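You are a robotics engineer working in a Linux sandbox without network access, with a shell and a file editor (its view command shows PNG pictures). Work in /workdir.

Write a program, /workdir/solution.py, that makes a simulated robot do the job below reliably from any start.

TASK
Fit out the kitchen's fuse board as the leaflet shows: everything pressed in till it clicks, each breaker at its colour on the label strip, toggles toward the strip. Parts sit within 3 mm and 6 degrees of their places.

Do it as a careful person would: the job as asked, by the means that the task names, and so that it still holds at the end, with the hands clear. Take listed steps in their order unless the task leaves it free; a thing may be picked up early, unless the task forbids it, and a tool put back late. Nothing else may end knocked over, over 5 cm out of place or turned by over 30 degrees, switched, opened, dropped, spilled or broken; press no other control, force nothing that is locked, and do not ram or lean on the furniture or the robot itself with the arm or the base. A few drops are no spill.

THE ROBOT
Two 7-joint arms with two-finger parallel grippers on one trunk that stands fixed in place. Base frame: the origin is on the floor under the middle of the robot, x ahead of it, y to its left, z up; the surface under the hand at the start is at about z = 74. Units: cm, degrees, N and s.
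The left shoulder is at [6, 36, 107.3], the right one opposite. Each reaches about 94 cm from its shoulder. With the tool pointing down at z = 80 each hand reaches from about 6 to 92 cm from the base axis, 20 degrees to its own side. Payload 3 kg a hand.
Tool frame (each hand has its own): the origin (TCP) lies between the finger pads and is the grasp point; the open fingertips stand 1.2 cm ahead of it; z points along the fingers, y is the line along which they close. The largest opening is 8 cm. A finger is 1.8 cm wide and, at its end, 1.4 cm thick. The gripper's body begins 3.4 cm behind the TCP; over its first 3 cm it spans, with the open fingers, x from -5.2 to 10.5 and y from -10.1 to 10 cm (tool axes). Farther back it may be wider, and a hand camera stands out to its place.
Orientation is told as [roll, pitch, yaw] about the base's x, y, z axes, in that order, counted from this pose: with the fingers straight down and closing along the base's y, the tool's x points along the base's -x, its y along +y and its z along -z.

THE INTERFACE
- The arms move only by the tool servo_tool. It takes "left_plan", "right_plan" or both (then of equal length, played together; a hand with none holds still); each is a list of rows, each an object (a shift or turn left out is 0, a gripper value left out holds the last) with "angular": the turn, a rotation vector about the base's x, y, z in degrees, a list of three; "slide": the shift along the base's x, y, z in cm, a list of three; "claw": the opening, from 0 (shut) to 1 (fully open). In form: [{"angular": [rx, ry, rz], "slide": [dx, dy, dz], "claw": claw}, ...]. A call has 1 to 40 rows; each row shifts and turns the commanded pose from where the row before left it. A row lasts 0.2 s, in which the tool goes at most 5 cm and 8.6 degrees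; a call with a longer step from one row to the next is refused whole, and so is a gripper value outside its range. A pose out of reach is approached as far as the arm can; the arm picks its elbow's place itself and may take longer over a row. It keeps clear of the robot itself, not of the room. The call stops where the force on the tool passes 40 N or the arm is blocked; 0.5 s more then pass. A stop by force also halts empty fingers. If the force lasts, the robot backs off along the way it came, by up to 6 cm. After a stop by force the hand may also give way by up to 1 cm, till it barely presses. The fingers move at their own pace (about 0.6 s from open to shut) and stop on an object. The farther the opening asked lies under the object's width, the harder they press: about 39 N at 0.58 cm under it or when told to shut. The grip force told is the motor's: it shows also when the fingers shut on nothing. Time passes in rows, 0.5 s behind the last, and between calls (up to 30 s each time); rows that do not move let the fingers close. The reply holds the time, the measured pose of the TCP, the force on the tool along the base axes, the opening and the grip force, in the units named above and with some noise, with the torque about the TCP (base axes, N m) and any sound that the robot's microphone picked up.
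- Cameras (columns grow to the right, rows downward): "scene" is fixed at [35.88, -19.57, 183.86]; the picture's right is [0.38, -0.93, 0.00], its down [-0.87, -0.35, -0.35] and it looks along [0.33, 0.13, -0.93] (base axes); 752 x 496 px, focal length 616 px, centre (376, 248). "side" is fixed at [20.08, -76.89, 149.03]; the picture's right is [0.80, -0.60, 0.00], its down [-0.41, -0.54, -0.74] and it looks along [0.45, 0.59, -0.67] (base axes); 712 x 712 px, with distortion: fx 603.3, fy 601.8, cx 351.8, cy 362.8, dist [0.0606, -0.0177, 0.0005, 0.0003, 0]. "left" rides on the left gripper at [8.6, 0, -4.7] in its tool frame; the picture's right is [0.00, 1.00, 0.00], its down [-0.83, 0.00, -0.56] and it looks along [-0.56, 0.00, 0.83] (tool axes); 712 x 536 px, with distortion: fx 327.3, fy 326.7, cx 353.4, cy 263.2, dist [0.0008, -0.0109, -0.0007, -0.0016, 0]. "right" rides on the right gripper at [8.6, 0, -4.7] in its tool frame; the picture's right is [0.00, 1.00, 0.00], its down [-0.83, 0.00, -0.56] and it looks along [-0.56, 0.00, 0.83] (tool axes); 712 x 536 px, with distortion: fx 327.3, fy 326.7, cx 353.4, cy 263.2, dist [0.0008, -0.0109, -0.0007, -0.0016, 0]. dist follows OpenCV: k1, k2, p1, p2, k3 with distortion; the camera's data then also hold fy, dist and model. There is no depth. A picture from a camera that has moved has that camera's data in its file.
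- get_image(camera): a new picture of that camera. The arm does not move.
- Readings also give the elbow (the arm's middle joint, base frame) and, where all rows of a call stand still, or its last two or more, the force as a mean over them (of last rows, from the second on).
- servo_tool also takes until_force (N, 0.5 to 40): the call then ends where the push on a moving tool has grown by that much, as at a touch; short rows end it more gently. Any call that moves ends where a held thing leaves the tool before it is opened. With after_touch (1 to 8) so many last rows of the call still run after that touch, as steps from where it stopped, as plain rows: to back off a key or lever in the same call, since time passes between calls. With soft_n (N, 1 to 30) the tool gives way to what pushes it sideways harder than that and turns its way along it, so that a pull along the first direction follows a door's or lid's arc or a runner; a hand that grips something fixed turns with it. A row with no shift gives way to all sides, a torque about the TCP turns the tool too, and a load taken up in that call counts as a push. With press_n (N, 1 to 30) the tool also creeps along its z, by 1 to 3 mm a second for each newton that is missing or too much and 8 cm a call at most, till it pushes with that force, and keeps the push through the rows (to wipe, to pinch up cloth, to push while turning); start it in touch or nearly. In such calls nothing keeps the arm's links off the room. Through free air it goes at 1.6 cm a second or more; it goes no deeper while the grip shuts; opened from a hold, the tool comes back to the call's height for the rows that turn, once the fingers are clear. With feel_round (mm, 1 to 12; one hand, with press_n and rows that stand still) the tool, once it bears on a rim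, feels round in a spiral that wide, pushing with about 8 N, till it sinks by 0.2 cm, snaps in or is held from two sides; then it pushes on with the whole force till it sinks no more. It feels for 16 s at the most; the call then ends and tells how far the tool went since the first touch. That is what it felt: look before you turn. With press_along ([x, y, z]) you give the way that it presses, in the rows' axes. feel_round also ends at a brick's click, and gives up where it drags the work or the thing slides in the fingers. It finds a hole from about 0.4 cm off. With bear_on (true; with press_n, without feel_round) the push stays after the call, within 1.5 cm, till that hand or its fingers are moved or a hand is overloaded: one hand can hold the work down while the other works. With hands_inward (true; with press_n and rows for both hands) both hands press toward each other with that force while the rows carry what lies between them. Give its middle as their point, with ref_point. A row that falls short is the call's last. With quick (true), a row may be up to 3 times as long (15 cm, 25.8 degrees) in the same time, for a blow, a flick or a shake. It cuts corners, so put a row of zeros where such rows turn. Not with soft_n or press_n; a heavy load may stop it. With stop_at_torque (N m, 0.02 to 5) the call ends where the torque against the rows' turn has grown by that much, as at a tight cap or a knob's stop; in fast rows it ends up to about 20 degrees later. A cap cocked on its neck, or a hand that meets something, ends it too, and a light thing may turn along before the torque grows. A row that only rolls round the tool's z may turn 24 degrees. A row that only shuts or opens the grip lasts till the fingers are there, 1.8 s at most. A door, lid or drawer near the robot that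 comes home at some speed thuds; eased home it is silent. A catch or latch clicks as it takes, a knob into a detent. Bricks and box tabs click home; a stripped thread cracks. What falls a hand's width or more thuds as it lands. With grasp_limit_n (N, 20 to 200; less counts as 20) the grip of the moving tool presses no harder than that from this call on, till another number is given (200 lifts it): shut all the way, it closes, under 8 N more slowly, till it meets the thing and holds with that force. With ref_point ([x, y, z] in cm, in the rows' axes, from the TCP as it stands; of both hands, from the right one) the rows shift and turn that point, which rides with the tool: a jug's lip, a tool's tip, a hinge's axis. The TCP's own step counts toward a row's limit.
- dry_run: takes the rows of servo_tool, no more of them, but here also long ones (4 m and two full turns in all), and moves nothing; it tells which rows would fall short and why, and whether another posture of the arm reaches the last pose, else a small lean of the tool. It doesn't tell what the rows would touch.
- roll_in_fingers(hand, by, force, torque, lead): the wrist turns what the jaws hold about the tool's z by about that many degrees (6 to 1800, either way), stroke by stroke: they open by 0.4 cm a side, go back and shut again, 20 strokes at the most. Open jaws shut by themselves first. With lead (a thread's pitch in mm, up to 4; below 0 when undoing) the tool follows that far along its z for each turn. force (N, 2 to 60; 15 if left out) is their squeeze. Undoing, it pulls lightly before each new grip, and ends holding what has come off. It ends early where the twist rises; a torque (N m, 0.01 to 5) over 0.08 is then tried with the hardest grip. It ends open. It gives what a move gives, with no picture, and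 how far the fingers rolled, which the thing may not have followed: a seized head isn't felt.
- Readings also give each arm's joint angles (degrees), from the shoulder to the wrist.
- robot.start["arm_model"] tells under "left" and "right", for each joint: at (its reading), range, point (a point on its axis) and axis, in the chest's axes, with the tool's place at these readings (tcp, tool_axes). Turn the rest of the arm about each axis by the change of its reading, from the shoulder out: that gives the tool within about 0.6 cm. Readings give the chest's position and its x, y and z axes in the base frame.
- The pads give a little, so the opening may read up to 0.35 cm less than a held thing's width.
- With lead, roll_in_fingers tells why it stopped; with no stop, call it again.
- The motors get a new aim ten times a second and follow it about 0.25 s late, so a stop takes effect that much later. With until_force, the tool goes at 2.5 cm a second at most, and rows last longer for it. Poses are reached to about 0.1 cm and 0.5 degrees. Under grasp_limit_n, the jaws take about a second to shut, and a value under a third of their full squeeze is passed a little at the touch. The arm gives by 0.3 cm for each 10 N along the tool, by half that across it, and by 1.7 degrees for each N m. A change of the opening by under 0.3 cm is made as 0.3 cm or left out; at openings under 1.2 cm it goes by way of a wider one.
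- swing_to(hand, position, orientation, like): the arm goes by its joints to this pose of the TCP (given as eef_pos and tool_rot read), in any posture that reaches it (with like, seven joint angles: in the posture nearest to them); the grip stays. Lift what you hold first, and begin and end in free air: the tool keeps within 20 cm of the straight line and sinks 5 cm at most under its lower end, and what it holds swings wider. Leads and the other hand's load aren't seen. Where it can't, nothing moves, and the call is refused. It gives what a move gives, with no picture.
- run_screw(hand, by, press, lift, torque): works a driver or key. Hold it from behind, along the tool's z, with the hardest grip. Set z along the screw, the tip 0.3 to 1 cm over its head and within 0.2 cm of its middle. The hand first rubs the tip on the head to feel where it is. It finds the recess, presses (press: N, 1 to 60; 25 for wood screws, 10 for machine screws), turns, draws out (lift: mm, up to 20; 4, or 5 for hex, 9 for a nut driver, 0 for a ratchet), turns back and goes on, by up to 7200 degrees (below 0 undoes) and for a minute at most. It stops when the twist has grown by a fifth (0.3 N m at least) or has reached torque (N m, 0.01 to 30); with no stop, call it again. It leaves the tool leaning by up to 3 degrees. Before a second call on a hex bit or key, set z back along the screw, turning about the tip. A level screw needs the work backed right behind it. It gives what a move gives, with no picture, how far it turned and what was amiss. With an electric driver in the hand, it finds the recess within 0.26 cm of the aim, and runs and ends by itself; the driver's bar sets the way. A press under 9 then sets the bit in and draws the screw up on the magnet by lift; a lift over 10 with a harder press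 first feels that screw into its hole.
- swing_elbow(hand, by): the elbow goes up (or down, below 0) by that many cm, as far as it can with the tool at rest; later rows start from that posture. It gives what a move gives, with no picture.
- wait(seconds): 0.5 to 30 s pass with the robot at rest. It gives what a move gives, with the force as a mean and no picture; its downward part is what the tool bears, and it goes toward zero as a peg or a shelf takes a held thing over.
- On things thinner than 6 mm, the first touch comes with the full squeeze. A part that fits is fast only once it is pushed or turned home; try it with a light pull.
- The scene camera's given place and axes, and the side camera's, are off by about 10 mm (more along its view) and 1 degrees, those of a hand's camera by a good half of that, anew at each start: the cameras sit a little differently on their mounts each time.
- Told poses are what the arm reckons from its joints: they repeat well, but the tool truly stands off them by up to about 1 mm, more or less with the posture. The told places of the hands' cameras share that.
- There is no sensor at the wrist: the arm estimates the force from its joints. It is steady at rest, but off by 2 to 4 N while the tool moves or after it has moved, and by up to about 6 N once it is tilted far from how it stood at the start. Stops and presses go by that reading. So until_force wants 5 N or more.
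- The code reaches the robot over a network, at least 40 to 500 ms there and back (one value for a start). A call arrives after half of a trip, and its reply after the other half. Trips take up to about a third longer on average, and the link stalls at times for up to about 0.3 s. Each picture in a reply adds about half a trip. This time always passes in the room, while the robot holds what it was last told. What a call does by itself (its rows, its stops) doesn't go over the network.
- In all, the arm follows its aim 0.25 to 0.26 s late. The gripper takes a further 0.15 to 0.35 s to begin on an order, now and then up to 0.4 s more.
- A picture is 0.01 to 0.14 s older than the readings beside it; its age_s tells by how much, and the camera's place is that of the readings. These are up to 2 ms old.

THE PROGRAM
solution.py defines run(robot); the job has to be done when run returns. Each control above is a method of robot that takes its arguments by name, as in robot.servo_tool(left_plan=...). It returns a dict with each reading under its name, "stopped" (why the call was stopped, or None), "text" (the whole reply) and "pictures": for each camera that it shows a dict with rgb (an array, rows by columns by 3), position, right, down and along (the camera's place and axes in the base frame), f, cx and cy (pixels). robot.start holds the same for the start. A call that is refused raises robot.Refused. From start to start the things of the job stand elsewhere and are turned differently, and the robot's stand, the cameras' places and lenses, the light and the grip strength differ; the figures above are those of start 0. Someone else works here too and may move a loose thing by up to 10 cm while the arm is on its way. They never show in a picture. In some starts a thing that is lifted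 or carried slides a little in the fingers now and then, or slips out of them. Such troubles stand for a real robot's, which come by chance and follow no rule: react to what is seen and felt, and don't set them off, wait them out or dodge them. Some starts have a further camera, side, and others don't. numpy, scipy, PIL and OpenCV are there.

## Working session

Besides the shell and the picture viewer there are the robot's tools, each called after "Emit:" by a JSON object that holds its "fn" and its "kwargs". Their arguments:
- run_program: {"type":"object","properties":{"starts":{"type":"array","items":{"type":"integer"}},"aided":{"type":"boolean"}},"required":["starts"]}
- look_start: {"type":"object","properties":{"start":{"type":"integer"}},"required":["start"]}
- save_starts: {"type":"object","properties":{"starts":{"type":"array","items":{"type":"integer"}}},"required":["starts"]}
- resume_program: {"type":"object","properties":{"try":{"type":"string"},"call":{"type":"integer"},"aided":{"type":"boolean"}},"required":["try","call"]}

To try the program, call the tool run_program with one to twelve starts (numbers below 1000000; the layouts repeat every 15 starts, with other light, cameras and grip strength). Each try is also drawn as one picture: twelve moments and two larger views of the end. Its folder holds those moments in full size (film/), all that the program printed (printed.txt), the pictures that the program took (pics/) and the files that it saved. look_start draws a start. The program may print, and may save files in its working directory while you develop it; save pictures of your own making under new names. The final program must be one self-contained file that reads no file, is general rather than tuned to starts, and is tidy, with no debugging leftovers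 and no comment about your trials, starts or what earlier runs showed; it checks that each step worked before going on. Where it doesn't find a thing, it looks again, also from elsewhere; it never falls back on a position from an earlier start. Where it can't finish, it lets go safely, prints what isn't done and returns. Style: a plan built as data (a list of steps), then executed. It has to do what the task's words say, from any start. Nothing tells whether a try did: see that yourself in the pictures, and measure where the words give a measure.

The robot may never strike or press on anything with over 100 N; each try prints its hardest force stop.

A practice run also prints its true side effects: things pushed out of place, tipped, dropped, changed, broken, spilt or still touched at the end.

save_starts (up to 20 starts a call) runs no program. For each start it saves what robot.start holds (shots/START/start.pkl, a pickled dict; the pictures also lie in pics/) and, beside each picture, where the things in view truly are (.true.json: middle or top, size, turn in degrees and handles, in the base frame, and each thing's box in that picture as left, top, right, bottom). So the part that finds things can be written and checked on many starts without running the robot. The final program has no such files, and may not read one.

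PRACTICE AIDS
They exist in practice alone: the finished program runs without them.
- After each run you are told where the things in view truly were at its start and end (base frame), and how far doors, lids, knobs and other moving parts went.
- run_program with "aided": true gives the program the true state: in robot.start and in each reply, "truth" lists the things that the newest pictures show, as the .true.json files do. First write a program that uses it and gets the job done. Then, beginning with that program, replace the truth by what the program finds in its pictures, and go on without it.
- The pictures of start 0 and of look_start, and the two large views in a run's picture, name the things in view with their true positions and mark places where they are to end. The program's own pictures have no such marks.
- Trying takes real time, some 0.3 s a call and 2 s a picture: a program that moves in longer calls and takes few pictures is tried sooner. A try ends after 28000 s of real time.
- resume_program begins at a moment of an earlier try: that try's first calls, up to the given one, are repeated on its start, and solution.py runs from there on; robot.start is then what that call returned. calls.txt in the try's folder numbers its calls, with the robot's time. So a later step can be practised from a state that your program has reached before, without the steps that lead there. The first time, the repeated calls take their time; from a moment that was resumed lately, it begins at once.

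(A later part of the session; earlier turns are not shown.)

```bash
cd /workdir; cat dev/t_tray.py; echo ------; cat dev/t_drop.py; echo -----; cat src/40_find.py | sed -n 1,200p
```

```text
exec(open('/workdir/dev/t_s.py').read())
ims=[]
for a in sys.argv[1:]:
    run,kind=a.split(':');r,R=load_run(run);L=open(r+'/log.txt').read().split('\n')
    i=next(i for i,l in enumerate(L) if 'LETGO '+kind in l);c=int(L[i-1].split()[0][1:])
    S=[x for x in R if x[0]=='survey'];j=next(j for j,x in enumerate(S) if x[1][0]['call']>c);print(a,'survey',j,L[i],[l[:60] for l in L[i:] if l.startswith('parts')][0])
    v=rv(r,S[j][1][4]);ims.append(crop(v,[],S[j][3]['board'][:3,3],half=215,sc=1,txt=a[4:])[60:380])
sheet(ims,3)
------
NOMAIN=1
NOX=1
exec(open('/workdir/dev/t_x.py').read())
for seed in eval(sys.argv[1]):
    rng=np.random.default_rng(seed);s=int(rng.integers(30,45));B=C[s][0];S=steps();n=int(rng.choice([0,1,2,3,4,5,3,4,5]+list(range(6,19,2))))
    parts=[Part(k,p@HALF_TURN if abs(yaw_of(p))>90 else p) for k,p in F[s][0]];fitted=[]
    for k,seat in S[:n+1]:
        p=min((p for p in parts if p.kind==k),key=lambda p:np.linalg.norm(p.centre-B[:3,3]))
        if len(fitted)<n: parts.remove(p);p.pose=B@seat;fitted.append(p)
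    pl=planner(s,parts,fitted);o=p.centre.copy();g=(B@seat)[:3,3]
    turns={'grommet':[(0,180,0),(0,180,0),(0,90,0),(0,53,0),(0,0,0)],'bar':[(0,90,0),(0,-90,0),(0,90,0),(0,180,0)],'module':[(90,0,0),(-90,0,0),(90,0,0),(0,90,0),(0,180,0)]}[k.split()[-1]]
    t_=turns[rng.integers(len(turns))]
    for _ in range(500):
        c=o+(g-o)*rng.uniform(0,1.1)+rng.normal(size=3)*3;T=on_table(p.shape,(flat(*c[:2],rng.uniform(0,360))@frame(turn=t_))[None])[0]
        l=apply(np.linalg.inv(B),apply(T,p.shape.centre));tray=abs(l[0])<11 and abs(l[1])<17
        if tray: T=raised(T,FLOOR)
        if p.shape.solids.at(T).gaps(pl.obstacles(p)+pl.ground[1:],1).min()>-.01: break
    p.pose=T;out=[];t=time.time();parts[:]=[q for q in parts if q is p or q.kind!=k]
    if len(sys.argv)>2:
        print(seed,t_,l[:2].round());why(pl,p,2);tk=pl.taking(p,*parts);se=1.5*pl.ease(k,B@seat,pl.obstacles(p))+GRIPS[k].pressing;st=pl.stops(p,[tk,se]);D={}
        print('free taking',tk.min((1,2)),'real',pl.taking(p).min((1,2)))
        for pose,lv,rt in st:
            key=(tuple(apply(pose,p.shape.centre)[:2].round()),round(np.degrees(np.arccos(min(1,pose[2,2])))))
            D[key]=np.minimum(D.get(key,np.inf),np.r_[(lv.min(1)+tk.min(1)).min(1),lv.min((1,2))])
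        for key in sorted(D):
            if key[1] in (15,90): print('  ',np.array(key[0]),key[1],D[key].round())
        continue
    r=solve_step(s,parts,fitted,k,B@seat,out,-1)
    print(seed,s,k,t_,'tray'*int(tray),l[:2].round(),'moves',r,'t%.0f'%(time.time()-t),flush=True)
    if r>4: print('\n'.join(out[:4]))
-----
# ---------------------------------------------------------- finding things

# Material, then mean and spread of (redness, yellowness, lightness) as logarithms relative to the tray's floor.
COLOURS = (("grey", (0.06, 0.09, -0.7), (0.04, 0.05, 0.2)), ("grey", (0, -0.01, -0.2), (0.025, 0.04, 0.25)),
           ("black", (0.06, 0.07, -1.5), (0.06, 0.08, 0.25)), ("black", (0, -0.03, -1.1), (0.03, 0.04, 0.2)),
           ("red", (0.85, 0.5, -0.35), (0.2, 0.13, 0.3)), ("orange", (0.5, 0.95, -0.3), (0.08, 0.22, 0.3)),
           ("green", (-0.5, 0.2, -0.8), (0.18, 0.14, 0.35)), ("blue", (-0.22, -0.52, -0.8), (0.1, 0.18, 0.35)),
           ("blue", (-0.03, -0.25, -1.2), (0.07, 0.09, 0.35)),
           ("purple", (0.3, -0.38, -0.55), (0.08, 0.1, 0.35)), ("brass", (0.1, 0.8, -0.7), (0.2, 0.25, 0.4)))
# The turns from upright at which each sort of part can lie on a level surface.
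RESTS = {"grommet": [(0, turn, 0) for turn in (0, 53, 90, 180)],
         "bar": [(0, turn, 0) for turn in (0, 90, -90, 180)],
         "module": [(0, 0, 0), (90, 0, 0), (-90, 0, 0), (0, 90, 0), (0, -90, 0), (0, 180, 0)]}
HALF_TURN = frame(turn=(0, 0, 180))
# The first steps of a search, as shift and turn, for a part that lies level and for one that may lean.
LEVEL_SPREAD, FREE_SPREAD = np.array([(0.6, 0.6, 0, 0, 0, 10), (0.6, 0.6, 0.3, 10, 10, 10)])


@dataclass(eq=False)
class Part:
    kind: str
    pose: np.ndarray
    quality: float = 1.0

    @property
    def shape(self):
        return SHAPES[self.kind]

    @property
    def sort(self):
        return self.kind.split()[-1]

    @property
    def solids(self):
        return self.shape.solids.at(self.pose)

    @property
    def centre(self):
        return apply(self.pose, self.shape.centre)

    @property
    def has_toggle(self):
        return self.sort == "module" and self.kind != "white module"

    @property
    def height(self):
        """Of its lowest point, over the table."""
        return self.pose[2, 3] - on_table(self.shape, self.pose[None])[0, 2, 3]

    @property
    def level(self):
        """Flat on any of its sides."""
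        return abs(self.pose[2, :3]).max() > 0.995

    @property
    def standing(self):
        return self.pose[2, 2] > 0.995


def solids_of(parts):
    return sum((part.solids for part in parts), NOTHING)


def hues(rgb, white):
    red, green, blue = np.moveaxis(np.log(rgb / white + 0.03), -1, 0)
    return np.stack([red - green, (red + green) / 2 - blue, np.maximum(np.maximum(red, green), blue)], -1)


def learn_palette(views, board, labels=()):
    """One camera's white, which is that of the tray's floor, and the colours with those of table and labels added."""
    def typical(local):
        points = apply(board, local.reshape(-1, 3))
        seen = [view.project(points)[view.sees(points, BOARD.solids.at(board))] for view in views]
        colours = [view.sample(pixels[None])[0] for view, pixels in zip(views, seen) if len(pixels)]
        return np.median(np.concatenate(colours), 0)

    white = typical(ground_grid((0, 7), (-14, 14), FLOOR + 0.05, 0.5))
    table = hues(typical(ground_grid((-17, 15), (-45, 45), 0, 1)), white)
    colours = [*COLOURS, ("wood", table + (0.01, 0.02, -0.1), (0.04, 0.06, 0.28))]
    for colour in {colour for colour, _ in labels} - {"white"}:
        label = hues(typical(np.array([(STRIP_X, y, RIM + 0.15) for name, y in labels if name == colour])), white)
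        colours.append((colour, label - (0, 0, 0.15), (0.03, 0.04, 0.2) + 0.12 * abs(label) * (1, 1, 0)))
    return white, colours


def material_chances(rgb, palette):
    """For each material, how likely each colour is to be of it."""
    white, colours = palette
    colour = hues(rgb, white).astype(np.float32)
    chances = np.zeros((len(MATERIALS),) + colour.shape[:-1], np.float32)
    for name, mean, spread in colours:
        distance = (((colour - np.float32(mean)) / np.float32(spread)) ** 2) @ np.ones(3, np.float32)
        chances[MATERIALS.index(name)] += (1 + distance / 6) ** -4.5 / np.prod(spread)
    return chances / (chances.sum(0) + 0.2)


def edge_field(rgb):
    """How near each pixel is to an edge, as a complex number whose angle is twice that of the edge's normal."""
    across, down = (cv2.Sobel(np.log(rgb.mean(2) + 0.03), -1, *order) * 625 for order in ((1, 0), (0, 1)))
    doubled = (across + 1j * down) ** 2
    edges = (cv2.Canny(np.int16(across), np.int16(down), 60, 120, L2gradient=True) > 0) * doubled / (abs(doubled) + 1e4)
    return np.complex64(sum(1.25 * blur * ndimage.gaussian_filter(edges, blur) for blur in (1.2, 3)))


class Evidence:
    """A picture's materials and edges through an ideal lens, and what the things found so far explain of them."""

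    def __init__(self, view, palette):
        self.view, self.eye = view, view.eye
        self.width, self.height = view.size // 2
        lens = np.diag([*view.focal / 2, 1])
        lens[:2, 2] = view.centre / 2
        self.focal = lens[0, 0]
        self.matrix = lens @ np.linalg.inv(view.pose)[:3]
        v, u = np.indices((self.height, self.width))
        self.rays = (np.stack([u, v, np.ones_like(u)], -1) @ np.linalg.inv(self.matrix[:, :3]).T).astype(np.float32)
        rgb = view.sample(view.project(self.eye + self.rays))
        self.chances, self.edges = material_chances(rgb, palette), edge_field(rgb)
        self.lightness = hues(rgb, palette[0])[..., 2]
        self.explained = self.chances[WOOD].copy()
        self.depth = np.full(u.shape, 1e3, np.float32)
        self.depth[[0, -1]] = self.depth[:, [0, -1]] = 0
        self.explain(view.own)

    def explain(self, solids, materials=None):
        """Draws known solids in. Without materials, they account for whatever is seen there."""
        for i in range(len(solids.mid)):
            corners = solids[[i]].corners() @ self.matrix[:, :3].T + self.matrix[:, 3]
            if corners[:, 2].max() < 1:
                continue
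            pixels = corners[:, :2] / corners[:, 2:] if corners[:, 2].min() > 0.1 else np.diag(self.view.size)
            (u0, v0), (u1, v1) = np.clip([pixels.min(0), pixels.max(0) + 2], 0, 1e4).astype(int)
            patch = np.s_[v0:v1, u0:u1]
            depth = solids[[i]].entry(self.eye, self.rays[patch].reshape(-1, 3)).reshape(self.depth[patch].shape)
            nearer = depth < self.depth[patch]
            self.depth[patch][nearer] = depth[nearer]
            if materials is None:
                self.explained[patch][nearer], self.edges[patch][nearer] = 1, 0
            else:
                self.explained[patch][nearer] = self.chances[materials[i]][patch][nearer]

    def locate(self, projected):
        """Flat pixel indices of points given as (u * depth, v * depth, depth), and whether they show."""
        depth = np.maximum(projected[2], 0.01)
        u = np.clip(projected[0] / depth + 0.5, 0, self.width - 1).astype(np.int32)
        v = np.clip(projected[1] / depth + 0.5, 0, self.height - 1).astype(np.int32)
        index = v * self.width + u
        return index, (depth < self.depth.take(index) + 0.3) & (depth > 1)

    def gain(self, index, materials):
        return self.chances.take(index + materials * self.depth.size) - self.explained.take(index)

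    def weigh(self, points):
        """Flat pixel indices of points, and how much this picture counts there."""
        projected = np.float32(self.matrix[:, :3]) @ np.float32(points.T) + np.float32(self.matrix[:, 3:])
        index, shows = self.locate(projected)
        return index, shows * np.minimum(1, self.focal / np.maximum(projected[2], 1) / 6) ** 2


def agreement(shape, poses, evidence, every=1):
    """For each pose, how much better the pictures' colours and edges are explained with the shape there."""
    points, normals = np.float32(shape.skin[::every].transpose(1, 2, 0))
    creases, tangents, *faces = np.float32(shape.creases.transpose(1, 2, 0))
    sums, sizes = np.zeros((2, len(poses))), 1e-3
    for seen in evidence:
        turns, shifts = np.split(np.float32(seen.matrix @ poses).transpose(1, 0, 2), [3], 2)
        toward = np.einsum("nij,ni->nj", poses[:, :3, :3], seen.eye - poses[:, :3, 3]) - shape.centre
        toward = np.float32(unit(toward) * min(1, seen.focal / np.linalg.norm(toward[0]) / 6) ** 2)
        index, shows = seen.locate(turns @ points + shifts)
        colours = np.maximum(toward @ normals, 0), shows, seen.gain(index, shape.skin_materials[::every])
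        projected, onward = turns @ creases + shifts, turns @ tangents
        index, shows = seen.locate(projected)
        right, down = onward[:2] * projected[2] - projected[:2] * onward[2]
        doubled = (down + 1j * right) ** 2
        facing = (np.maximum(*(toward @ face for face in faces)) > 0) * np.linalg.norm(toward[0])
        edges = facing, shows, (seen.edges.take(index) * doubled).real / (abs(doubled) + 1)
        sums += np.array([(facing * shows * gain).sum(1) for facing, shows, gain in (colours, edges)])
        sizes += np.array([(facing * (0.2 + 0.8 * shows)).sum(1) for facing, shows, _ in (colours, edges)])
    return np.dot((1, 0.7), sums / sizes)


def votes(evidence, points, value):
    """The pictures' weighted mean of value(picture, pixel indices) at each of a grid of points."""
    total, weights = 0.0, 0.15
    for seen in evidence:
        index, weight = seen.weigh(points.reshape(-1, 3))
        total, weights = total + weight * value(seen, index), weights + weight
    return (total / weights).reshape(points.shape[:-1])


def on_table(shape, poses):
    """The poses lowered or raised till the shape rests on the table."""
    lying = abs(poses[:, 2, :3]) * shape.solids.half[:, None]
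    drop = np.where(shape.solids.round[:, None], np.hypot(lying[..., 0], lying[..., 1]) + lying[..., 2], lying.sum(2))
    rested = poses.copy()
    rested[:, 2, 3] = TABLE_Z - (shape.solids.mid @ poses[:, 2, :3].T - drop).min(0)
    return rested


def come_to_rest(shape, pose):
```

```bash
cd /workdir; sed -n 200,382p src/40_find.py
```

```text
def come_to_rest(shape, pose):
    """Where a part ends when it is let go on the table with a slight lean."""
    up = pose[:3, abs(pose[2, :3]).argmax()]
    lean = np.cross(up * np.sign(up[2]), UP)
    turn = unit(lean) * np.degrees(np.arcsin(np.linalg.norm(lean)))
    return on_table(shape, nudged(pose, (0, 0, 0, *turn), apply(pose, shape.centre))[None])[0]


class Relief:
    """The height of whatever a part could lie on, over a grid on the table."""

    def __init__(self, grid, solids):
        self.corner, self.cell = grid[0, 0, :2], 0.25
        fine = ground_grid(*zip(self.corner, grid[-1, -1, :2]), TABLE_Z, self.cell)
        sky, depth = fine.mean((0, 1)) + 1e4 * UP, 1.0
        for i in range(len(solids)):
            depth = np.minimum(depth, solids[[i]].entry(sky, fine.reshape(-1, 3) - sky))
        self.heights = sky[2] - 1e4 * depth.reshape(fine.shape[:2])

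    def under(self, points):
        cells = (points[..., :2] - self.corner) / self.cell + 0.5
        cells = np.clip(cells, 0, np.array(self.heights.shape) - 1).astype(int)
        return self.heights[cells[..., 0], cells[..., 1]]

    def lay(self, shape, poses):
        """The poses lowered or raised till the shape touches what is under it."""
        points = shape.hull @ poses[:, :3, :3].transpose(0, 2, 1) + poses[:, None, :3, 3]
        return raised(poses, (self.under(points) - points[..., 2]).max(1, keepdims=True))


def climb(shape, poses, evidence, spread, rng, rounds=6, keep=20, relief=None):
    """Random hill climbing from the best of many poses; returns the poses reached, best first."""
    poses = poses[np.argsort(-agreement(shape, poses, evidence, 2))[:keep]]
    for size in np.geomspace(1, 0.2, rounds):
        changes = rng.normal(size=(len(poses), 24, 6)) * spread * size * (np.arange(24) > 0)[:, None]
        centres = poses[:, :3, :3] @ shape.centre + poses[:, :3, 3]
        trials = nudged(poses[:, None], changes, centres[:, None]).reshape(-1, 4, 4)
        trials = relief.lay(shape, trials) if relief else trials
        merit = agreement(shape, trials, evidence).reshape(len(poses), -1)
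        best = trials[24 * np.arange(len(poses)) + merit.argmax(1)]
        poses = best[np.argsort(-merit.max(1))][:max(4, len(poses) * 3 // 4)]
    return poses


def refine(shape, pose, views, blockers, spread, reaches=(0.5, 0.3, 0.2, 0.15)):
    """The pose fitted to the pictures' edges, and the share of the outline that was found."""
    pivot, spread = apply(pose, shape.centre), np.maximum(spread, 1e-4)
    values, share = fit_outline(shape, views, lambda v: nudged(pose, v, pivot), spread, reaches, blockers)
    return nudged(pose, values, pivot), share


class Table:
    """The part of the table's top that holds these points, as a solid and as a grid."""

    def __init__(self, points):
        (x, y), (length, width), yaw = cv2.minAreaRect(np.float32(points[:, :2]))
        self.top = Solids.of([(-length / 2, length / 2, -width / 2, width / 2, -3, 0)]).at(flat(x, y, yaw))
        self.grid = ground_grid(*np.c_[points.min(0), points.max(0)][:2], TABLE_Z, 0.5)

    def margin(self, points):
        """How far each point lies inside the edge."""
        return (self.top.half[0] - abs((points - self.top.mid[0]) @ self.top.axes[0]))[..., :2].min(-1)


def find_table(evidence, board):
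    x, y = board[:2, 3]
    grid = ground_grid((x - 35, x + 28), (y - 64, y + 64), TABLE_Z, 0.5)
    wood = votes(evidence, grid, lambda seen, index: seen.chances[WOOD].take(index)) > 0.5
    return Table(grid[ndimage.binary_opening(wood, np.ones((9, 9)))])


def find_leaflet(evidence, board, rng):
    """The solids of the leaflet that leans behind the board, and of its foot."""
    changes = rng.uniform((8, -30, 0, 0, 0, -40), (35, 30, 0, 0, 0, 40), (4000, 6))
    pose = climb(LEAFLET, nudged(board, changes) @ LEAFLET_LEAN, evidence, (2, 2, 0, 0, 0, 4), rng)[0]
    views = [seen.view for seen in evidence]
    pose, _ = refine(LEAFLET, pose, views, NOTHING, (1, 1, 0.1, 0.5, 0.5, 2), (2, 1.5, 1, 0.6, 0.4))
    if agreement(LEAFLET, pose[None], evidence)[0] < 0.3:
        return NOTHING
    return LEAFLET.solids.at(pose) + LEAFLET_FOOT.at(flat(*pose[:2, 3], yaw_of(pose)))


def toggle_lead(part, views, blockers):
    """Above 0 if a module's toggle looks to be where its pose has it, below 0 if at the other end."""
    toggle, merits = part.shape.solids[-1], []
    marks = toggle.mid + np.outer(np.linspace(-0.6, 0.6, 5), toggle.half * (0, 1, 0))
    dark = MATERIALS[part.shape.materials[-1]] == "black"
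    clear = [view for view in views
             if view.sees(apply(part.pose, np.r_[marks, marks * (-1, 1, 1)]), blockers + part.solids[:2]).all()]
    for pose in (part.pose, part.pose @ HALF_TURN):
        edges = [view.edges_near(part.shape, pose, blockers, 0.1) for view in views]
        strength = np.concatenate([found[3][apply(np.linalg.inv(pose), found[0])[:, 2] > 6.65] for found in edges])
        shade = sum(np.log(view.sample(view.project(apply(pose, marks))[None]).mean() + 0.03) for view in clear)
        merits.append(np.minimum(strength / 0.03, 1).sum() / (len(strength) + 5) - 0.1 * dark * shade)
    return merits[0] - merits[1]


def settle(part, evidence, blockers, spread):
    """The part fitted to the edges, turned the way round that the pictures show, and rated."""
    views = [seen.view for seen in evidence]
    if not views:
        return Part(part.kind, part.pose, 0.0)
    pose, _ = refine(part.shape, part.pose, views, blockers, spread)
    reverse = toggle_lead(Part(part.kind, pose), views, blockers) < 0 if part.has_toggle else pose[0, 0] < 0
    pose, share = refine(part.shape, pose @ HALF_TURN if reverse else pose, views, blockers, spread, (0.2, 0.15))
    merits = {kind: agreement(shape, pose[None], evidence)[0] for kind, shape in SHAPES.items()
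              if np.allclose(shape.solids.half[0], part.shape.solids.half[0])}
    other_colour = max(merits.values()) > merits[part.kind] + 0.02
    fitted = Part(part.kind, pose, share * merits[part.kind])
    no_room = fitted.height < -0.35 or blockers.contains(fitted.centre[None])[0]
    return replace(fitted, quality=0.0) if other_colour or no_room else fitted


def best_views(evidence, point, count=5):
    worth = [seen.weigh(point + 1.5 * CORNERS)[1].mean() for seen in evidence]
    return [evidence[i] for i in np.argsort(worth)[::-1][:count] if worth[i] > 0]


def likely_places(kind, evidence, points, count):
    """The points, out of layers of a grid, where a kind's own colour stands out most and is not yet explained."""
    heat = votes(evidence, points, lambda seen, index: seen.gain(index, SHAPES[kind].materials[0]))
    heat = ndimage.gaussian_filter(heat, (0, 1, 1)) - ndimage.gaussian_filter(heat.clip(0), (0, 8, 8))
    places = []
    while len(places) < count and heat.max() > 0.05:
        places.append(points.reshape(-1, 3)[heat.argmax()])
        heat[np.linalg.norm(points - places[-1], axis=-1) < 4] = 0
    return places


def poses_near(shape, place, rest, rng, lean=0):
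    """Random poses of a shape, lying at or near a rest, with its anchor near a place."""
    leans, yaws = rng.normal(size=(800, 3)) * lean, rng.uniform(-180, 180, (800, 1)) * UP
    poses = frame(turn=leans) @ frame(turn=yaws) @ frame(turn=rest)
    poses[:, :3, 3] = place + rng.normal(size=(800, 3)) * 0.7 - poses[:, :3, :3] @ shape.anchor
    return poses


def fit_standing(kind, place, evidence, blockers, rng):
    """The best match near a place for a part that stands on the table."""
    shape, near = SHAPES[kind], best_views(evidence, place)
    poses = climb(shape, on_table(shape, poses_near(shape, place, (0, 0, 0), rng)), near, LEVEL_SPREAD, rng, 5, 8)
    return settle(Part(kind, poses[0]), near, blockers, LEVEL_SPREAD / 2)


def fit_anyhow(kind, place, evidence, blockers, rng, relief):
    """The best match near a place for a part that may have fallen over, or else may lean on something."""
    shape, near, fits = SHAPES[kind], best_views(evidence, place), []
    for rest, leaning in itertools.product(RESTS[kind.split()[-1]], (False, True)):
        spread = FREE_SPREAD if leaning else LEVEL_SPREAD
        poses = relief.lay(shape, poses_near(shape, place, rest, rng, 25 * leaning))
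        poses = climb(shape, poses, near, spread, rng, 6 + 3 * leaning, 8, relief)
        part = settle(Part(kind, poses[0]), near, blockers, spread / 2)
        fits.append((part.quality * (1 - 0.15 * leaning), part))
    return max(fits, key=lambda fit: fit[0])[1]


def comb_board(kind, board, evidence, blockers, rng, relief):
    """The best match anywhere on the board, where a grey part shows little but its edges."""
    shape, near, starts = SHAPES[kind], best_views(evidence, board[:3, 3], 8), []
    for rest, x, y in itertools.product(RESTS[kind.split()[-1]], range(-9, 10, 3), range(-15, 16, 3)):
        poses = relief.lay(shape, poses_near(shape, apply(board, (x, y, 0)), rest, rng, 15))
        starts.append(poses[agreement(shape, poses, near, 8).argmax()])
    pose = climb(shape, np.array(starts), near, FREE_SPREAD, rng, 12, 150)[0]
    return settle(Part(kind, pose), best_views(evidence, pose[:3, 3]), blockers, FREE_SPREAD / 2)


def read_strip(evidence, board):
    """The colours on the label strip from left to right, each with the middle of its place; [] if unreadable."""
    places = PITCH * (7.5 - np.arange(16))
    points = apply(board, [[(STRIP_X, y + shift, RIM + 0.1) for shift in (-0.4, 0, 0.4)] for y in places])
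    colours = list(MODULE_UNITS)
    chances = {colour: votes(evidence, points, lambda seen, index: seen.chances[material].take(index)).mean(1)
               for colour in colours for material in SHAPES[f"{colour} module"].materials[:1]}
    dark = votes(evidence, points, lambda seen, index: seen.lightness.take(index)).mean(1) < -0.5
    chances["black"], chances["white"] = (chances["black"] + chances["white"]) * np.array([dark, ~dark])
    seen, labels = [colours[i] for i in np.argmax(list(chances.values()), 0)], []
    while seen:
        colour, units, first = seen[0], MODULE_UNITS[seen[0]], 16 - len(seen)
        if seen[:units] != [colour] * units:
            return []
        labels.append((colour, places[first:first + units].mean()))
        seen = seen[units:]
    return labels
```

```bash
cd /workdir; ls; wc -l src/*.py; cat build.sh; nproc
```

```text
build.sh
dev
pics
runs
shots
solution.py
src
src_020
src_025
src_026
src_026a
src_026b
src_027
src_029
src_032
src_033
src_035
src_037
src_040
src_042
src_rake
start0
v
   139 src/10_geometry.py
   166 src/20_shapes.py
   169 src/30_view.py
   382 src/40_find.py
   209 src/50_arm.py
   334 src/60_grasp.py
   292 src/70_bench.py
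   227 src/80_job.py
    86 src/90_debug.py
  2004 total
#!/bin/bash
cd /workdir
python3 - "$1" <<'P'
import sys,glob,ast
fs=sorted(glob.glob('src/[0-8]*.py' if sys.argv[1]=='final' else 'src/[0-9]*.py'))
s='\n\n\n'.join(open(f).read().strip('\n') for f in fs)+'\n'
ast.parse(s);open('solution.py','w').write(s);print(s.count('\n'),'lines',sys.argv[1] or 'dev')
P
2
```

```bash
cd /workdir; cat src/60_grasp.py
```

```text
# --------------------------------------------------------- choosing a grip

TABLE = Solids.of([(0, 200, -200, 200, TABLE_Z - 5, TABLE_Z)])
EXTRA_MOVE = 6.0
CLEARING = 2 * EXTRA_MOVE  # the cost of putting a neighbour aside
LAST_RESORT = 10 * EXTRA_MOVE  # the cost of sliding a part about
RAIL_SPOTS = [(RAIL_X, y, RAIL_TOP) for y in range(-9, 10, 3)]  # where small parts can change hands inside the tray
# For a part that has fallen over: the turns that it can rest at, each with the leans from which it tips into that.
TURNING_OVER = {"grommet": {(0, 0, 0): [(0, 20, 0)], (0, 90, 0): [(0, 102, 0)]},
                "bar": {(0, 0, 0): [(0, 15, 0), (0, -15, 0)], (0, 90, 0): [(0, 110, 0)], (0, -90, 0): [(0, -110, 0)]},
                "module": {turn: [] for turn in ((0, 0, 0), (90, 0, 0), (-90, 0, 0), (0, 90, 0), (0, -90, 0))}}


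def grips_on(axis, span):
    """Tool poses that close along one axis of a box from all round it, the fingertips just inside its far faces."""
    box, closing = Solids.of(span), np.eye(3)[axis]
    start = np.eye(4)
    start[:3, 1:3] = np.c_[closing, UP if axis < 2 else (0, 1, 0)]
    start[:3, 0] = np.cross(start[:3, 1], start[:3, 2])
    tools = frame(turn=np.outer(np.arange(0, 360, 5), closing)) @ start @ np.array([[np.eye(4)], [HALF_TURN]])
    across, along = tools[..., :3, 0], tools[..., :3, 2]
    depth = box.half - 1.2 * abs(along) - 0.9 * abs(across)
    tools[..., :3, 3] = box.mid + np.sign(along) * depth * (abs(along) > 0.45)
    return tools.reshape(-1, 4, 4)


def handles_of(kind):
    """Where the pads can bear on a part, as rows of closing axis, box and how much less it is liked."""
    if kind == "grommet":
        return [(1, (-1.3, 1.3, -1.49, 1.49, 0.87, 1.45), 0.5), (1, (-0.9, 0.9, -1.49, 1.49, 0.3, 1.45), 0)]
    if kind.endswith("bar"):
        return ([(1, (-x, x, -3.5, 3.5, z, 1.9), cost) for x, z, cost in ((1.3, 0.3, 0), (0.5, 0.3, 1), (1.3, 0.85, 2))]
                + [(0, (-0.7, 0.7, y - 1.3, y + 1.3, z, 1.9), cost + abs(y))
                   for y in (-2.5, -1.2, 0, 1.2, 2.5) for z, cost in ((0.3, 0.5), (0.85, 2))]
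                + [(2, (-0.5, 0.5, -1.3, 1.3, 0, 2.5), 2)])
    side = SHAPES[kind].solids.half[0, 1]
    inner = (0.2 - side, side - 0.2)
    return ([(0, (-2.25, 2.25, -1.7, 1.1, 4.8, 6.6), 0), (0, (-2.25, 2.25, *inner, 4.8, 6.6), 0.5),
             (2, (-0.4, 1.6, *inner, 0.4, 6.6), 2)]
            + [(1, (-1.3, 1.3, -side, side, z, 6.6), cost) for z, cost in ((3.4, 0.3), (4.6, 1))]
            + [(1, (x - 1.3, x + 1.3, -side, side, 0.4, 3.4), 2) for x in (-2.3, 2.3)]
            + [(1, (x - 1.0, x + 1.0, -side, side, 2.6, 4.62), 10) for x in (-3.0, 3.0)]
            + [(2, (x - 1.0, x + 1.0, *inner, 0, 4.62), 3) for x in (-3.4, 3.4)])


class Grips:
    """The ways to hold one kind of part, as tool poses in its frame by turn and grip.

    A grommet can be held at any turn. A bar can be taken by opposite corners, or askew across
    its sides, since the closing jaws then straighten it."""

    def __init__(self, kind):
        found = []
        for axis, span, cost in handles_of(kind):
            tools, width = grips_on(axis, span), span[2 * axis + 1] - span[2 * axis]
            gaps = hand_at(tools, width + 1.0).gaps(SHAPES[kind].solids, 1).reshape(len(tools), -1)
            clear = (gaps > np.where(FINGER_SIDES, 0.1, 0.4)).all(1)
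            found += [(tool, width, cost) for tool in tools[clear]]
        found += [(frame(turn=(0, 0, turn)) @ tool, 7.05, cost + 6) for tool, width, cost in found
                  if kind.endswith("bar") and width > 6 for turn in (-15, 15)]
        tools, self.widths, costs = map(np.array, zip(*found))
        spins = np.arange(0, 360, 15 if kind == "grommet" else 360)
        self.skews = np.array((0, -15, 15, -30, 30, -45, 45) if kind.endswith("bar") else 0 * spins, float)[:, None]
        self.tools = frame(turn=spins[:, None, None] * UP) @ tools
        skews, off_centre = abs(self.skews), np.hypot(*tools[:, :2, 3].T)
        self.openings = np.minimum(self.widths + 1.6 + 3 * np.tan(np.radians(skews)), FULL_OPENING)
        self.costs = np.where(skews > np.select([self.widths > 2.8, abs(tools[:, 1, 3]) > 1.8], [0, 30], 45), np.inf,
                              costs + 3 * (skews > 0) + (skews / 12) ** 2)
        # Pressing home wants a push through the part's middle, and the camera above the part.
        slant, by_corners = tilt_of(tools) - (20 if kind == "grommet" else 10), abs(tools[:, :3, 1]).max(1) < 0.99
        self.pressing = 10 * np.maximum(off_centre - 1, 0) + (np.maximum(slant, 0) / 4) ** 2 + 100 * by_corners

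    def at(self, pose, askew=False):
        """The tool poses on a part at a pose; those askew, which come last, only if asked for."""
        skews = self.skews if askew else self.skews[self.skews[:, 0] == 0]
        tools = pose @ self.tools
        return nudged(tools, skews[..., None] * (0, 0, 0, 0, 0, 1), tools[..., :3, 3])


GRIPS = {kind: Grips(kind) for kind in SHAPES}


@dataclass
class Move:
    """One arm brings a part to a goal: to "seat" it, to "park" it for a while or to "drag" it there.

    Or it uses the part to "hook" another, the catch, which it then draws from the goal along the pull."""
    purpose: str
    arm: Arm
    part: Part
    goal: np.ndarray
    cost: float
    approach: np.ndarray
    grip: np.ndarray
    opening: float = 0.0
    width: float = 0.0
    choice: int = 0
    catch: Part = None
    pull: np.ndarray = None

    @property
    def ends(self):
        """The tool's poses as it takes the part and as it leaves it."""
        return self.part.pose @ self.approach, self.goal @ self.grip


def by_tool(values):
    """Sums up values of an arm's solids for each of the tool poses that they stand for."""
    hands, forearms = np.split(values, [len(values) // (len(HAND) + len(ELBOW_DRIFTS)) * len(HAND)])
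    return hands.reshape(-1, len(HAND)).sum(1) + forearms.reshape(-1, len(ELBOW_DRIFTS)).mean(1)


def crowding(body, obstacles):
    """The cost of an arm's nearness to obstacles at each tool pose; inf where they would touch."""
    gaps = body.gaps(obstacles, 0.9)
    return by_tool(np.where(gaps < 0.15, np.inf, (0.9 - gaps) ** 2))


@dataclass
class Planner:
    """Chooses the next move among the things as they stand, shunning pairs of (arm, tool pose) that failed."""
    arms: list
    table: Table
    board: np.ndarray
    ground: Solids
    fixed: Solids
    parts: list
    shunned: list

    def obstacles(self, part):
        return self.fixed + solids_of(other for other in self.parts if other is not part)

    def pinning(self, *parts):
        """The planner for which these parts have to stay where they are."""
        return replace(self, fixed=self.fixed + solids_of(parts), parts=[p for p in self.parts if p not in parts])

    def rate(self, part, tools, openings, widths):
        """The cost of each of a row of tool poses for each arm, with that of clearing neighbours out of the way."""
        costs = np.array([arm.strain(tools) for arm in self.arms])
        for arm, arm_costs in zip(self.arms, costs):
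            live = np.isfinite(arm_costs)
            body = arm.solids(tools[live], openings[live], widths[live])
            arm_costs[live] += np.where(by_tool(body.gaps(self.ground, 0.1) < 0.08), np.inf, crowding(body, self.fixed))
            for other in self.parts:
                if other is not part:
                    arm_costs[live] += np.minimum(crowding(body, other.solids), CLEARING)
        failures = np.zeros_like(costs)
        for arm, failed in self.shunned:
            unlike = np.linalg.norm((tools - failed)[:, :3] * (1, 1, 1, 0.1), axis=(1, 2))
            failures[self.arms.index(arm)] += np.maximum(1 - unlike / 0.75, 0)
        return costs + 1.5 * EXTRA_MOVE * failures * np.maximum(failures, 1)

    def ease(self, part, pose, askew=False, wanted=True):
        """The cost of holding a part at a pose, by arm, turn and grip."""
        grips = GRIPS[part.kind]
        tools = grips.at(pose, askew)
        own, openings, widths = np.broadcast_arrays(grips.costs[:len(tools)], grips.openings[:len(tools)], grips.widths)
        live = np.isfinite(own) & wanted & (tools[..., 2, 2] < -0.4) & (abs(tools[..., 2, 1]) < 0.7)
        costs = np.full((len(self.arms), *live.shape), np.inf, np.float32)
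        costs[:, live] = self.rate(part, tools[live], openings[live], widths[live]) + own[live] / 2
        return costs

    def taking(self, part):
        return self.ease(part, part.pose, askew=True)

    def able(self, costs):
        return [arm for arm, arm_costs in zip(self.arms, costs) if arm_costs.min() <= costs.min() + EXTRA_MOVE]

    def spots(self, part, obstacles, arm_sets, count, ample=9):
        """Roomy places well inside the table and within easy reach of one arm of each set, and what each costs."""
        points = self.table.grid[::3, ::3]
        points = points[self.table.margin(points) > 4]
        margin = self.table.margin(points)
        room = Solids.of([(0, 0, 0, 0, 0, 7)]).at(frame(points)).gaps(obstacles + self.ground[1:], ample)
        distance = np.linalg.norm(points - part.centre, axis=1)
        costs = (ample - room) ** 2 / 16 + np.maximum(17 - margin, 0) ** 2 / 16 + distance / 25
        reach = [np.min([np.hypot(*(points - arm.shoulder).T[:2]) for arm in arms], 0) for arms in arm_sets]
        merit, chosen = costs + (np.maximum(np.array(reach) - 85 + ample, 0) ** 2).sum(0) / 2, []
        merit[room < 2] = np.inf
        for _ in range(count):
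            chosen.append(merit.argmin())
            merit[np.linalg.norm(points - points[chosen[-1]], axis=1) < 4] = np.inf
        return list(zip(points[chosen], costs[chosen]))

    def stops(self, part, ends, keep_clear=NOTHING, also=()):
        """Resting poses that suit the grips used at the ends, with the costs of leaving and of retaking there."""
        obstacles, arm_sets = self.obstacles(part) + keep_clear, [self.able(costs) for costs in ends]
        among = self.pinning(*(other for other in self.parts if other is not part))
        wanted = np.full(len(GRIPS[part.kind].widths), not part.standing)
        for costs in ends:
            wanted[np.argsort(costs.min((0, 1)))[:25]] = True
        if part.standing:
            rests, spots = {(0, 0, 0): []}, self.spots(part, obstacles, arm_sets, 10) + [(point, 0) for point in also]
        else:
            rests, spots = TURNING_OVER[part.sort], self.spots(part, obstacles, arm_sets, 3)
            spots += [spot for arms in arm_sets for spot in self.spots(part, obstacles, [arms], 3, ample=13)]
        stops, yaws = [], range(0, 360, 360 if part.standing and part.kind == "grommet" else 30)
        distinct = {tuple(point): cost for point, cost in spots}
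        for (point, cost), yaw, (rest, leans) in itertools.product(distinct.items(), yaws, rests.items()):
            poses = flat(0, 0, yaw_of(self.board) + yaw) @ frame(turn=[rest, *leans])
            poses = on_table(part.shape, frame(point - poses[:, :3, :3] @ part.shape.centre) @ poses)
            poses = raised(poses, point[2] - TABLE_Z)
            if part.shape.solids.at(raised(poses, 1.05)).gaps(obstacles, 1).min() >= 1:
                resting, *leaning = (among.ease(part, pose, wanted=wanted) + cost / 2 for pose in poses)
                stops.append((poses[0], resting, resting))
                stops += [(pose, leaving + 2, resting) for pose, leaving in zip(poses[1:], leaning)]
        return stops

    def cheapest(self, part, taking, goals, seat=None):
        """The best move, given the cost of taking the part and pairs of (pose, cost of leaving it there)."""
        grips = GRIPS[part.kind]
        totals = np.array([costs.min(1) for _, costs in goals]) + taking.min(1)
        goal, arm, choice = np.unravel_index(totals.argmin(), totals.shape)
        pose, leaving = goals[goal]
        here, there = ((costs[arm, :, choice].argmin(), choice) for costs in (taking, leaving))
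        return Move("seat" if pose is seat else "park", self.arms[arm], part, pose, totals.min(),
                    np.linalg.inv(part.pose) @ grips.at(part.pose, askew=True)[here], grips.at(np.eye(4))[there],
                    grips.openings[here], grips.widths[choice], choice)

    def put_aside(self, part, taking, keep_clear=NOTHING):
        """The move that brings a part to a roomy place on the table."""
        goals = [(pose, leaving) for pose, leaving, _ in self.stops(part, [taking], keep_clear)]
        return self.cheapest(part, taking, goals or [(part.pose, taking[:, :1] + np.inf)])

    def refuge(self, move):
        """The move that puts down a part which is held and cannot go on."""
        holding = np.full((len(self.arms), *GRIPS[move.part.kind].costs.shape), np.inf)
        holding[self.arms.index(move.arm), 0, move.choice] = 0
        return self.put_aside(move.part, holding)

    def detour(self, part, taking, seating, seat):
        """The first move of the easiest way to a seat by stops on the table or on the empty rail."""
        rail = [] if part.sort == "module" else apply(self.board, RAIL_SPOTS)
        goals, stops = [(seat, seating)], self.stops(part, [taking, seating], also=rail)
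        for _ in range(4):
            onward = np.min([costs.min(1) for _, costs in goals], 0)
            goals[1:] = [(pose, leaving + (retaking.min(1) + onward).min() + EXTRA_MOVE)
                         for pose, leaving, retaking in stops]
        return self.cheapest(part, taking, goals, seat)

    def hardship(self, part, pose):
        """How few and how awkward the ways are to take a part at a pose, and how far out it lies."""
        distance = min(np.hypot(*(apply(pose, part.shape.centre) - arm.shoulder)[:2]) for arm in self.arms)
        return 3 * max(distance - 86, 0) - 3 * np.log(np.exp(-self.ease(part, pose, askew=True) / 3.0).sum() + 1e-30)

    def prospect(self, part, way, limit):
        """The hardship after a part has slid through these poses; inf if it can't, or gains nothing on the limit."""
        free = part.shape.solids.grown(-0.2).at(way).gaps(self.obstacles(part), 0).min() >= 0
        if free and self.table.margin(apply(way[-1], part.shape.centre)) > 4:
            hardship = self.hardship(part, way[-1])
            if hardship < limit - 1:
                return hardship
        return np.inf

    def drags(self, part):
        """Moves that slide a part, under the shut fingertips, to where it is easier to take."""
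        tops = apply(part.pose, part.shape.skin[:, 0])
        slimness = np.ptp(tops[:, 2]) / np.ptp(part.shape.hull, axis=0)
        tops = tops[tops[:, 2] > tops[:, 2].max() - 0.1]
        tops = np.r_[tops[::len(tops) // 12 + 1], [tops.mean(0)]][:, None, None]
        tilts = np.arange(-45, 46, 15)[:, None, None]
        tools = tool_at((0, 0, 0), np.arange(0, 360, 15)) @ frame(turn=tilts * (0, 1, 0))
        tips = (tools[..., :3, :3] @ (np.sign(tilts) * (-0.9, 0, 0) + (0, 0, 1.2))[..., None])[..., 0]
        tools = (frame(tops - tips) @ tools).reshape(-1, 4, 4)
        shut, now = np.zeros(len(tools)), self.hardship(part, part.pose)
        touching = self.rate(part, tools, shut, shut) + np.linalg.norm((tools[:, :3, 3] - part.centre)[:, :2], axis=1)
        if touching.min() == np.inf:
            return
        for length, angle in itertools.product((2.5, 5, 7.5), np.radians(np.arange(0, 360, 15))):
            ahead = np.array([np.cos(angle), np.sin(angle), 0])
            way = frame(np.linspace(0.5, length, 10)[:, None] * ahead)
            then = self.prospect(part, way @ part.pose, now)
            if then < np.inf:
                tipping = max((slimness * abs(ahead @ part.pose[:3, :3])).max() - 0.6, 0)
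                costs = touching + self.rate(part, way[-1] @ tools, shut, shut) / 2 + then + length / 2 + 40 * tipping
                arm, touch = np.unravel_index(costs.argmin(), costs.shape)
                grip, cost = np.linalg.inv(part.pose) @ tools[touch], costs.min() + LAST_RESORT
                yield Move("drag", self.arms[arm], part, way[-1] @ part.pose, cost, grip, grip)

    def hooks(self, catch, module):
        """Moves that lay a module's notch over a part which is beyond the fingers, and draw that in."""
        others = self.pinning(*(part for part in self.parts if part not in (catch, module)))
        taking, now = self.pinning(catch).taking(module), self.hardship(catch, catch.pose)
        for yaw, end, length in itertools.product(range(0, 360, 15), (-1, 1), (4.5, 7.5)):
            turned = flat(*catch.centre[:2], yaw, 0)
            along, across, heights = apply(np.linalg.inv(turned) @ catch.pose, catch.shape.hull).T
            under = abs(across) < module.shape.solids.half[0, 1] + 0.3
            top = heights[under].max()
            crest = end * along[under & (heights > top - NOTCH_Z - 0.2)]
            start = turned @ frame((end * (crest.max() + 0.3 - NOTCH_X), 0, top - NOTCH_Z))
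            way = frame(np.linspace(0, length, 10)[:, None] * -end * turned[:3, 0])
            free = module.shape.solids.at(way @ start).gaps(others.fixed, 0.5).min() >= 0.5
            if free and np.ptp(crest) < 2 * NOTCH_X - 0.5:
                costs = others.ease(module, start) + others.ease(module, way[-1] @ start) / 2
                costs += self.prospect(catch, way @ catch.pose, now) + LAST_RESORT
                move = self.cheapest(module, taking, [(start, costs)])
                yield replace(move, purpose="hook", catch=catch, pull=way[-1])

    def easiest(self, parts, seat):
        """The first move of the easiest way to bring one of these parts to a seat, if its neighbours gave way."""
        ways = [(part, self.taking(part), 1.5 * self.ease(part, seat) + GRIPS[part.kind].pressing) for part in parts]
        moves = [self.cheapest(part, taking, [(seat, seating)], seat) for part, taking, seating in ways]
        for part, taking, seating in sorted(ways, key=lambda way: way[1].min()):
            if min(move.cost for move in moves) > max(2 * EXTRA_MOVE, taking.min()):
                moves.append(self.detour(part, taking, seating, seat))
        if min(move.cost for move in moves) > 12 * EXTRA_MOVE:
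            moves += [move for part in parts for move in self.drags(part)]
        if min(move.cost for move in moves) == np.inf:
            modules = [part for part in self.parts if part.sort == "module" and part.standing and part not in parts]
            for part in parts:
                modules.sort(key=lambda module: np.linalg.norm(module.centre - part.centre))
                moves += [move for module in modules[:3] for move in self.hooks(part, module)]
        return min(moves, key=lambda move: move.cost)

    def first_of(self, choose, keep_clear=NOTHING):
        """The move that choose(planner) gives, or one that takes a neighbour out of its way; None if there is none."""
        move = choose(self)
        if not np.isfinite(move.cost):
            return None
        body = move.arm.solids(np.array(move.ends), move.opening, move.width)
        blockers = [p for p in self.parts if p is not move.part and crowding(body, p.solids).max() >= CLEARING]
        if not blockers:
            return move
        blocker = min(blockers, key=lambda part: self.pinning(move.part).taking(part).min())
        zone = keep_clear + body.grown(1.0)
        return (self.pinning(move.part).first_of(lambda rest: rest.put_aside(blocker, rest.taking(blocker), zone), zone)
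                or self.pinning(blocker).first_of(choose, keep_clear))

    def next_move(self, kind, seat):
        """The next move toward seating a part of this kind, or None. One that fell on the board goes first."""
        parts = [part for part in self.parts if part.kind == kind]
        parts = [part for part in parts if part.height > 1] or parts
        return self.first_of(lambda rest: rest.easiest([part for part in parts if part in rest.parts], seat))
```

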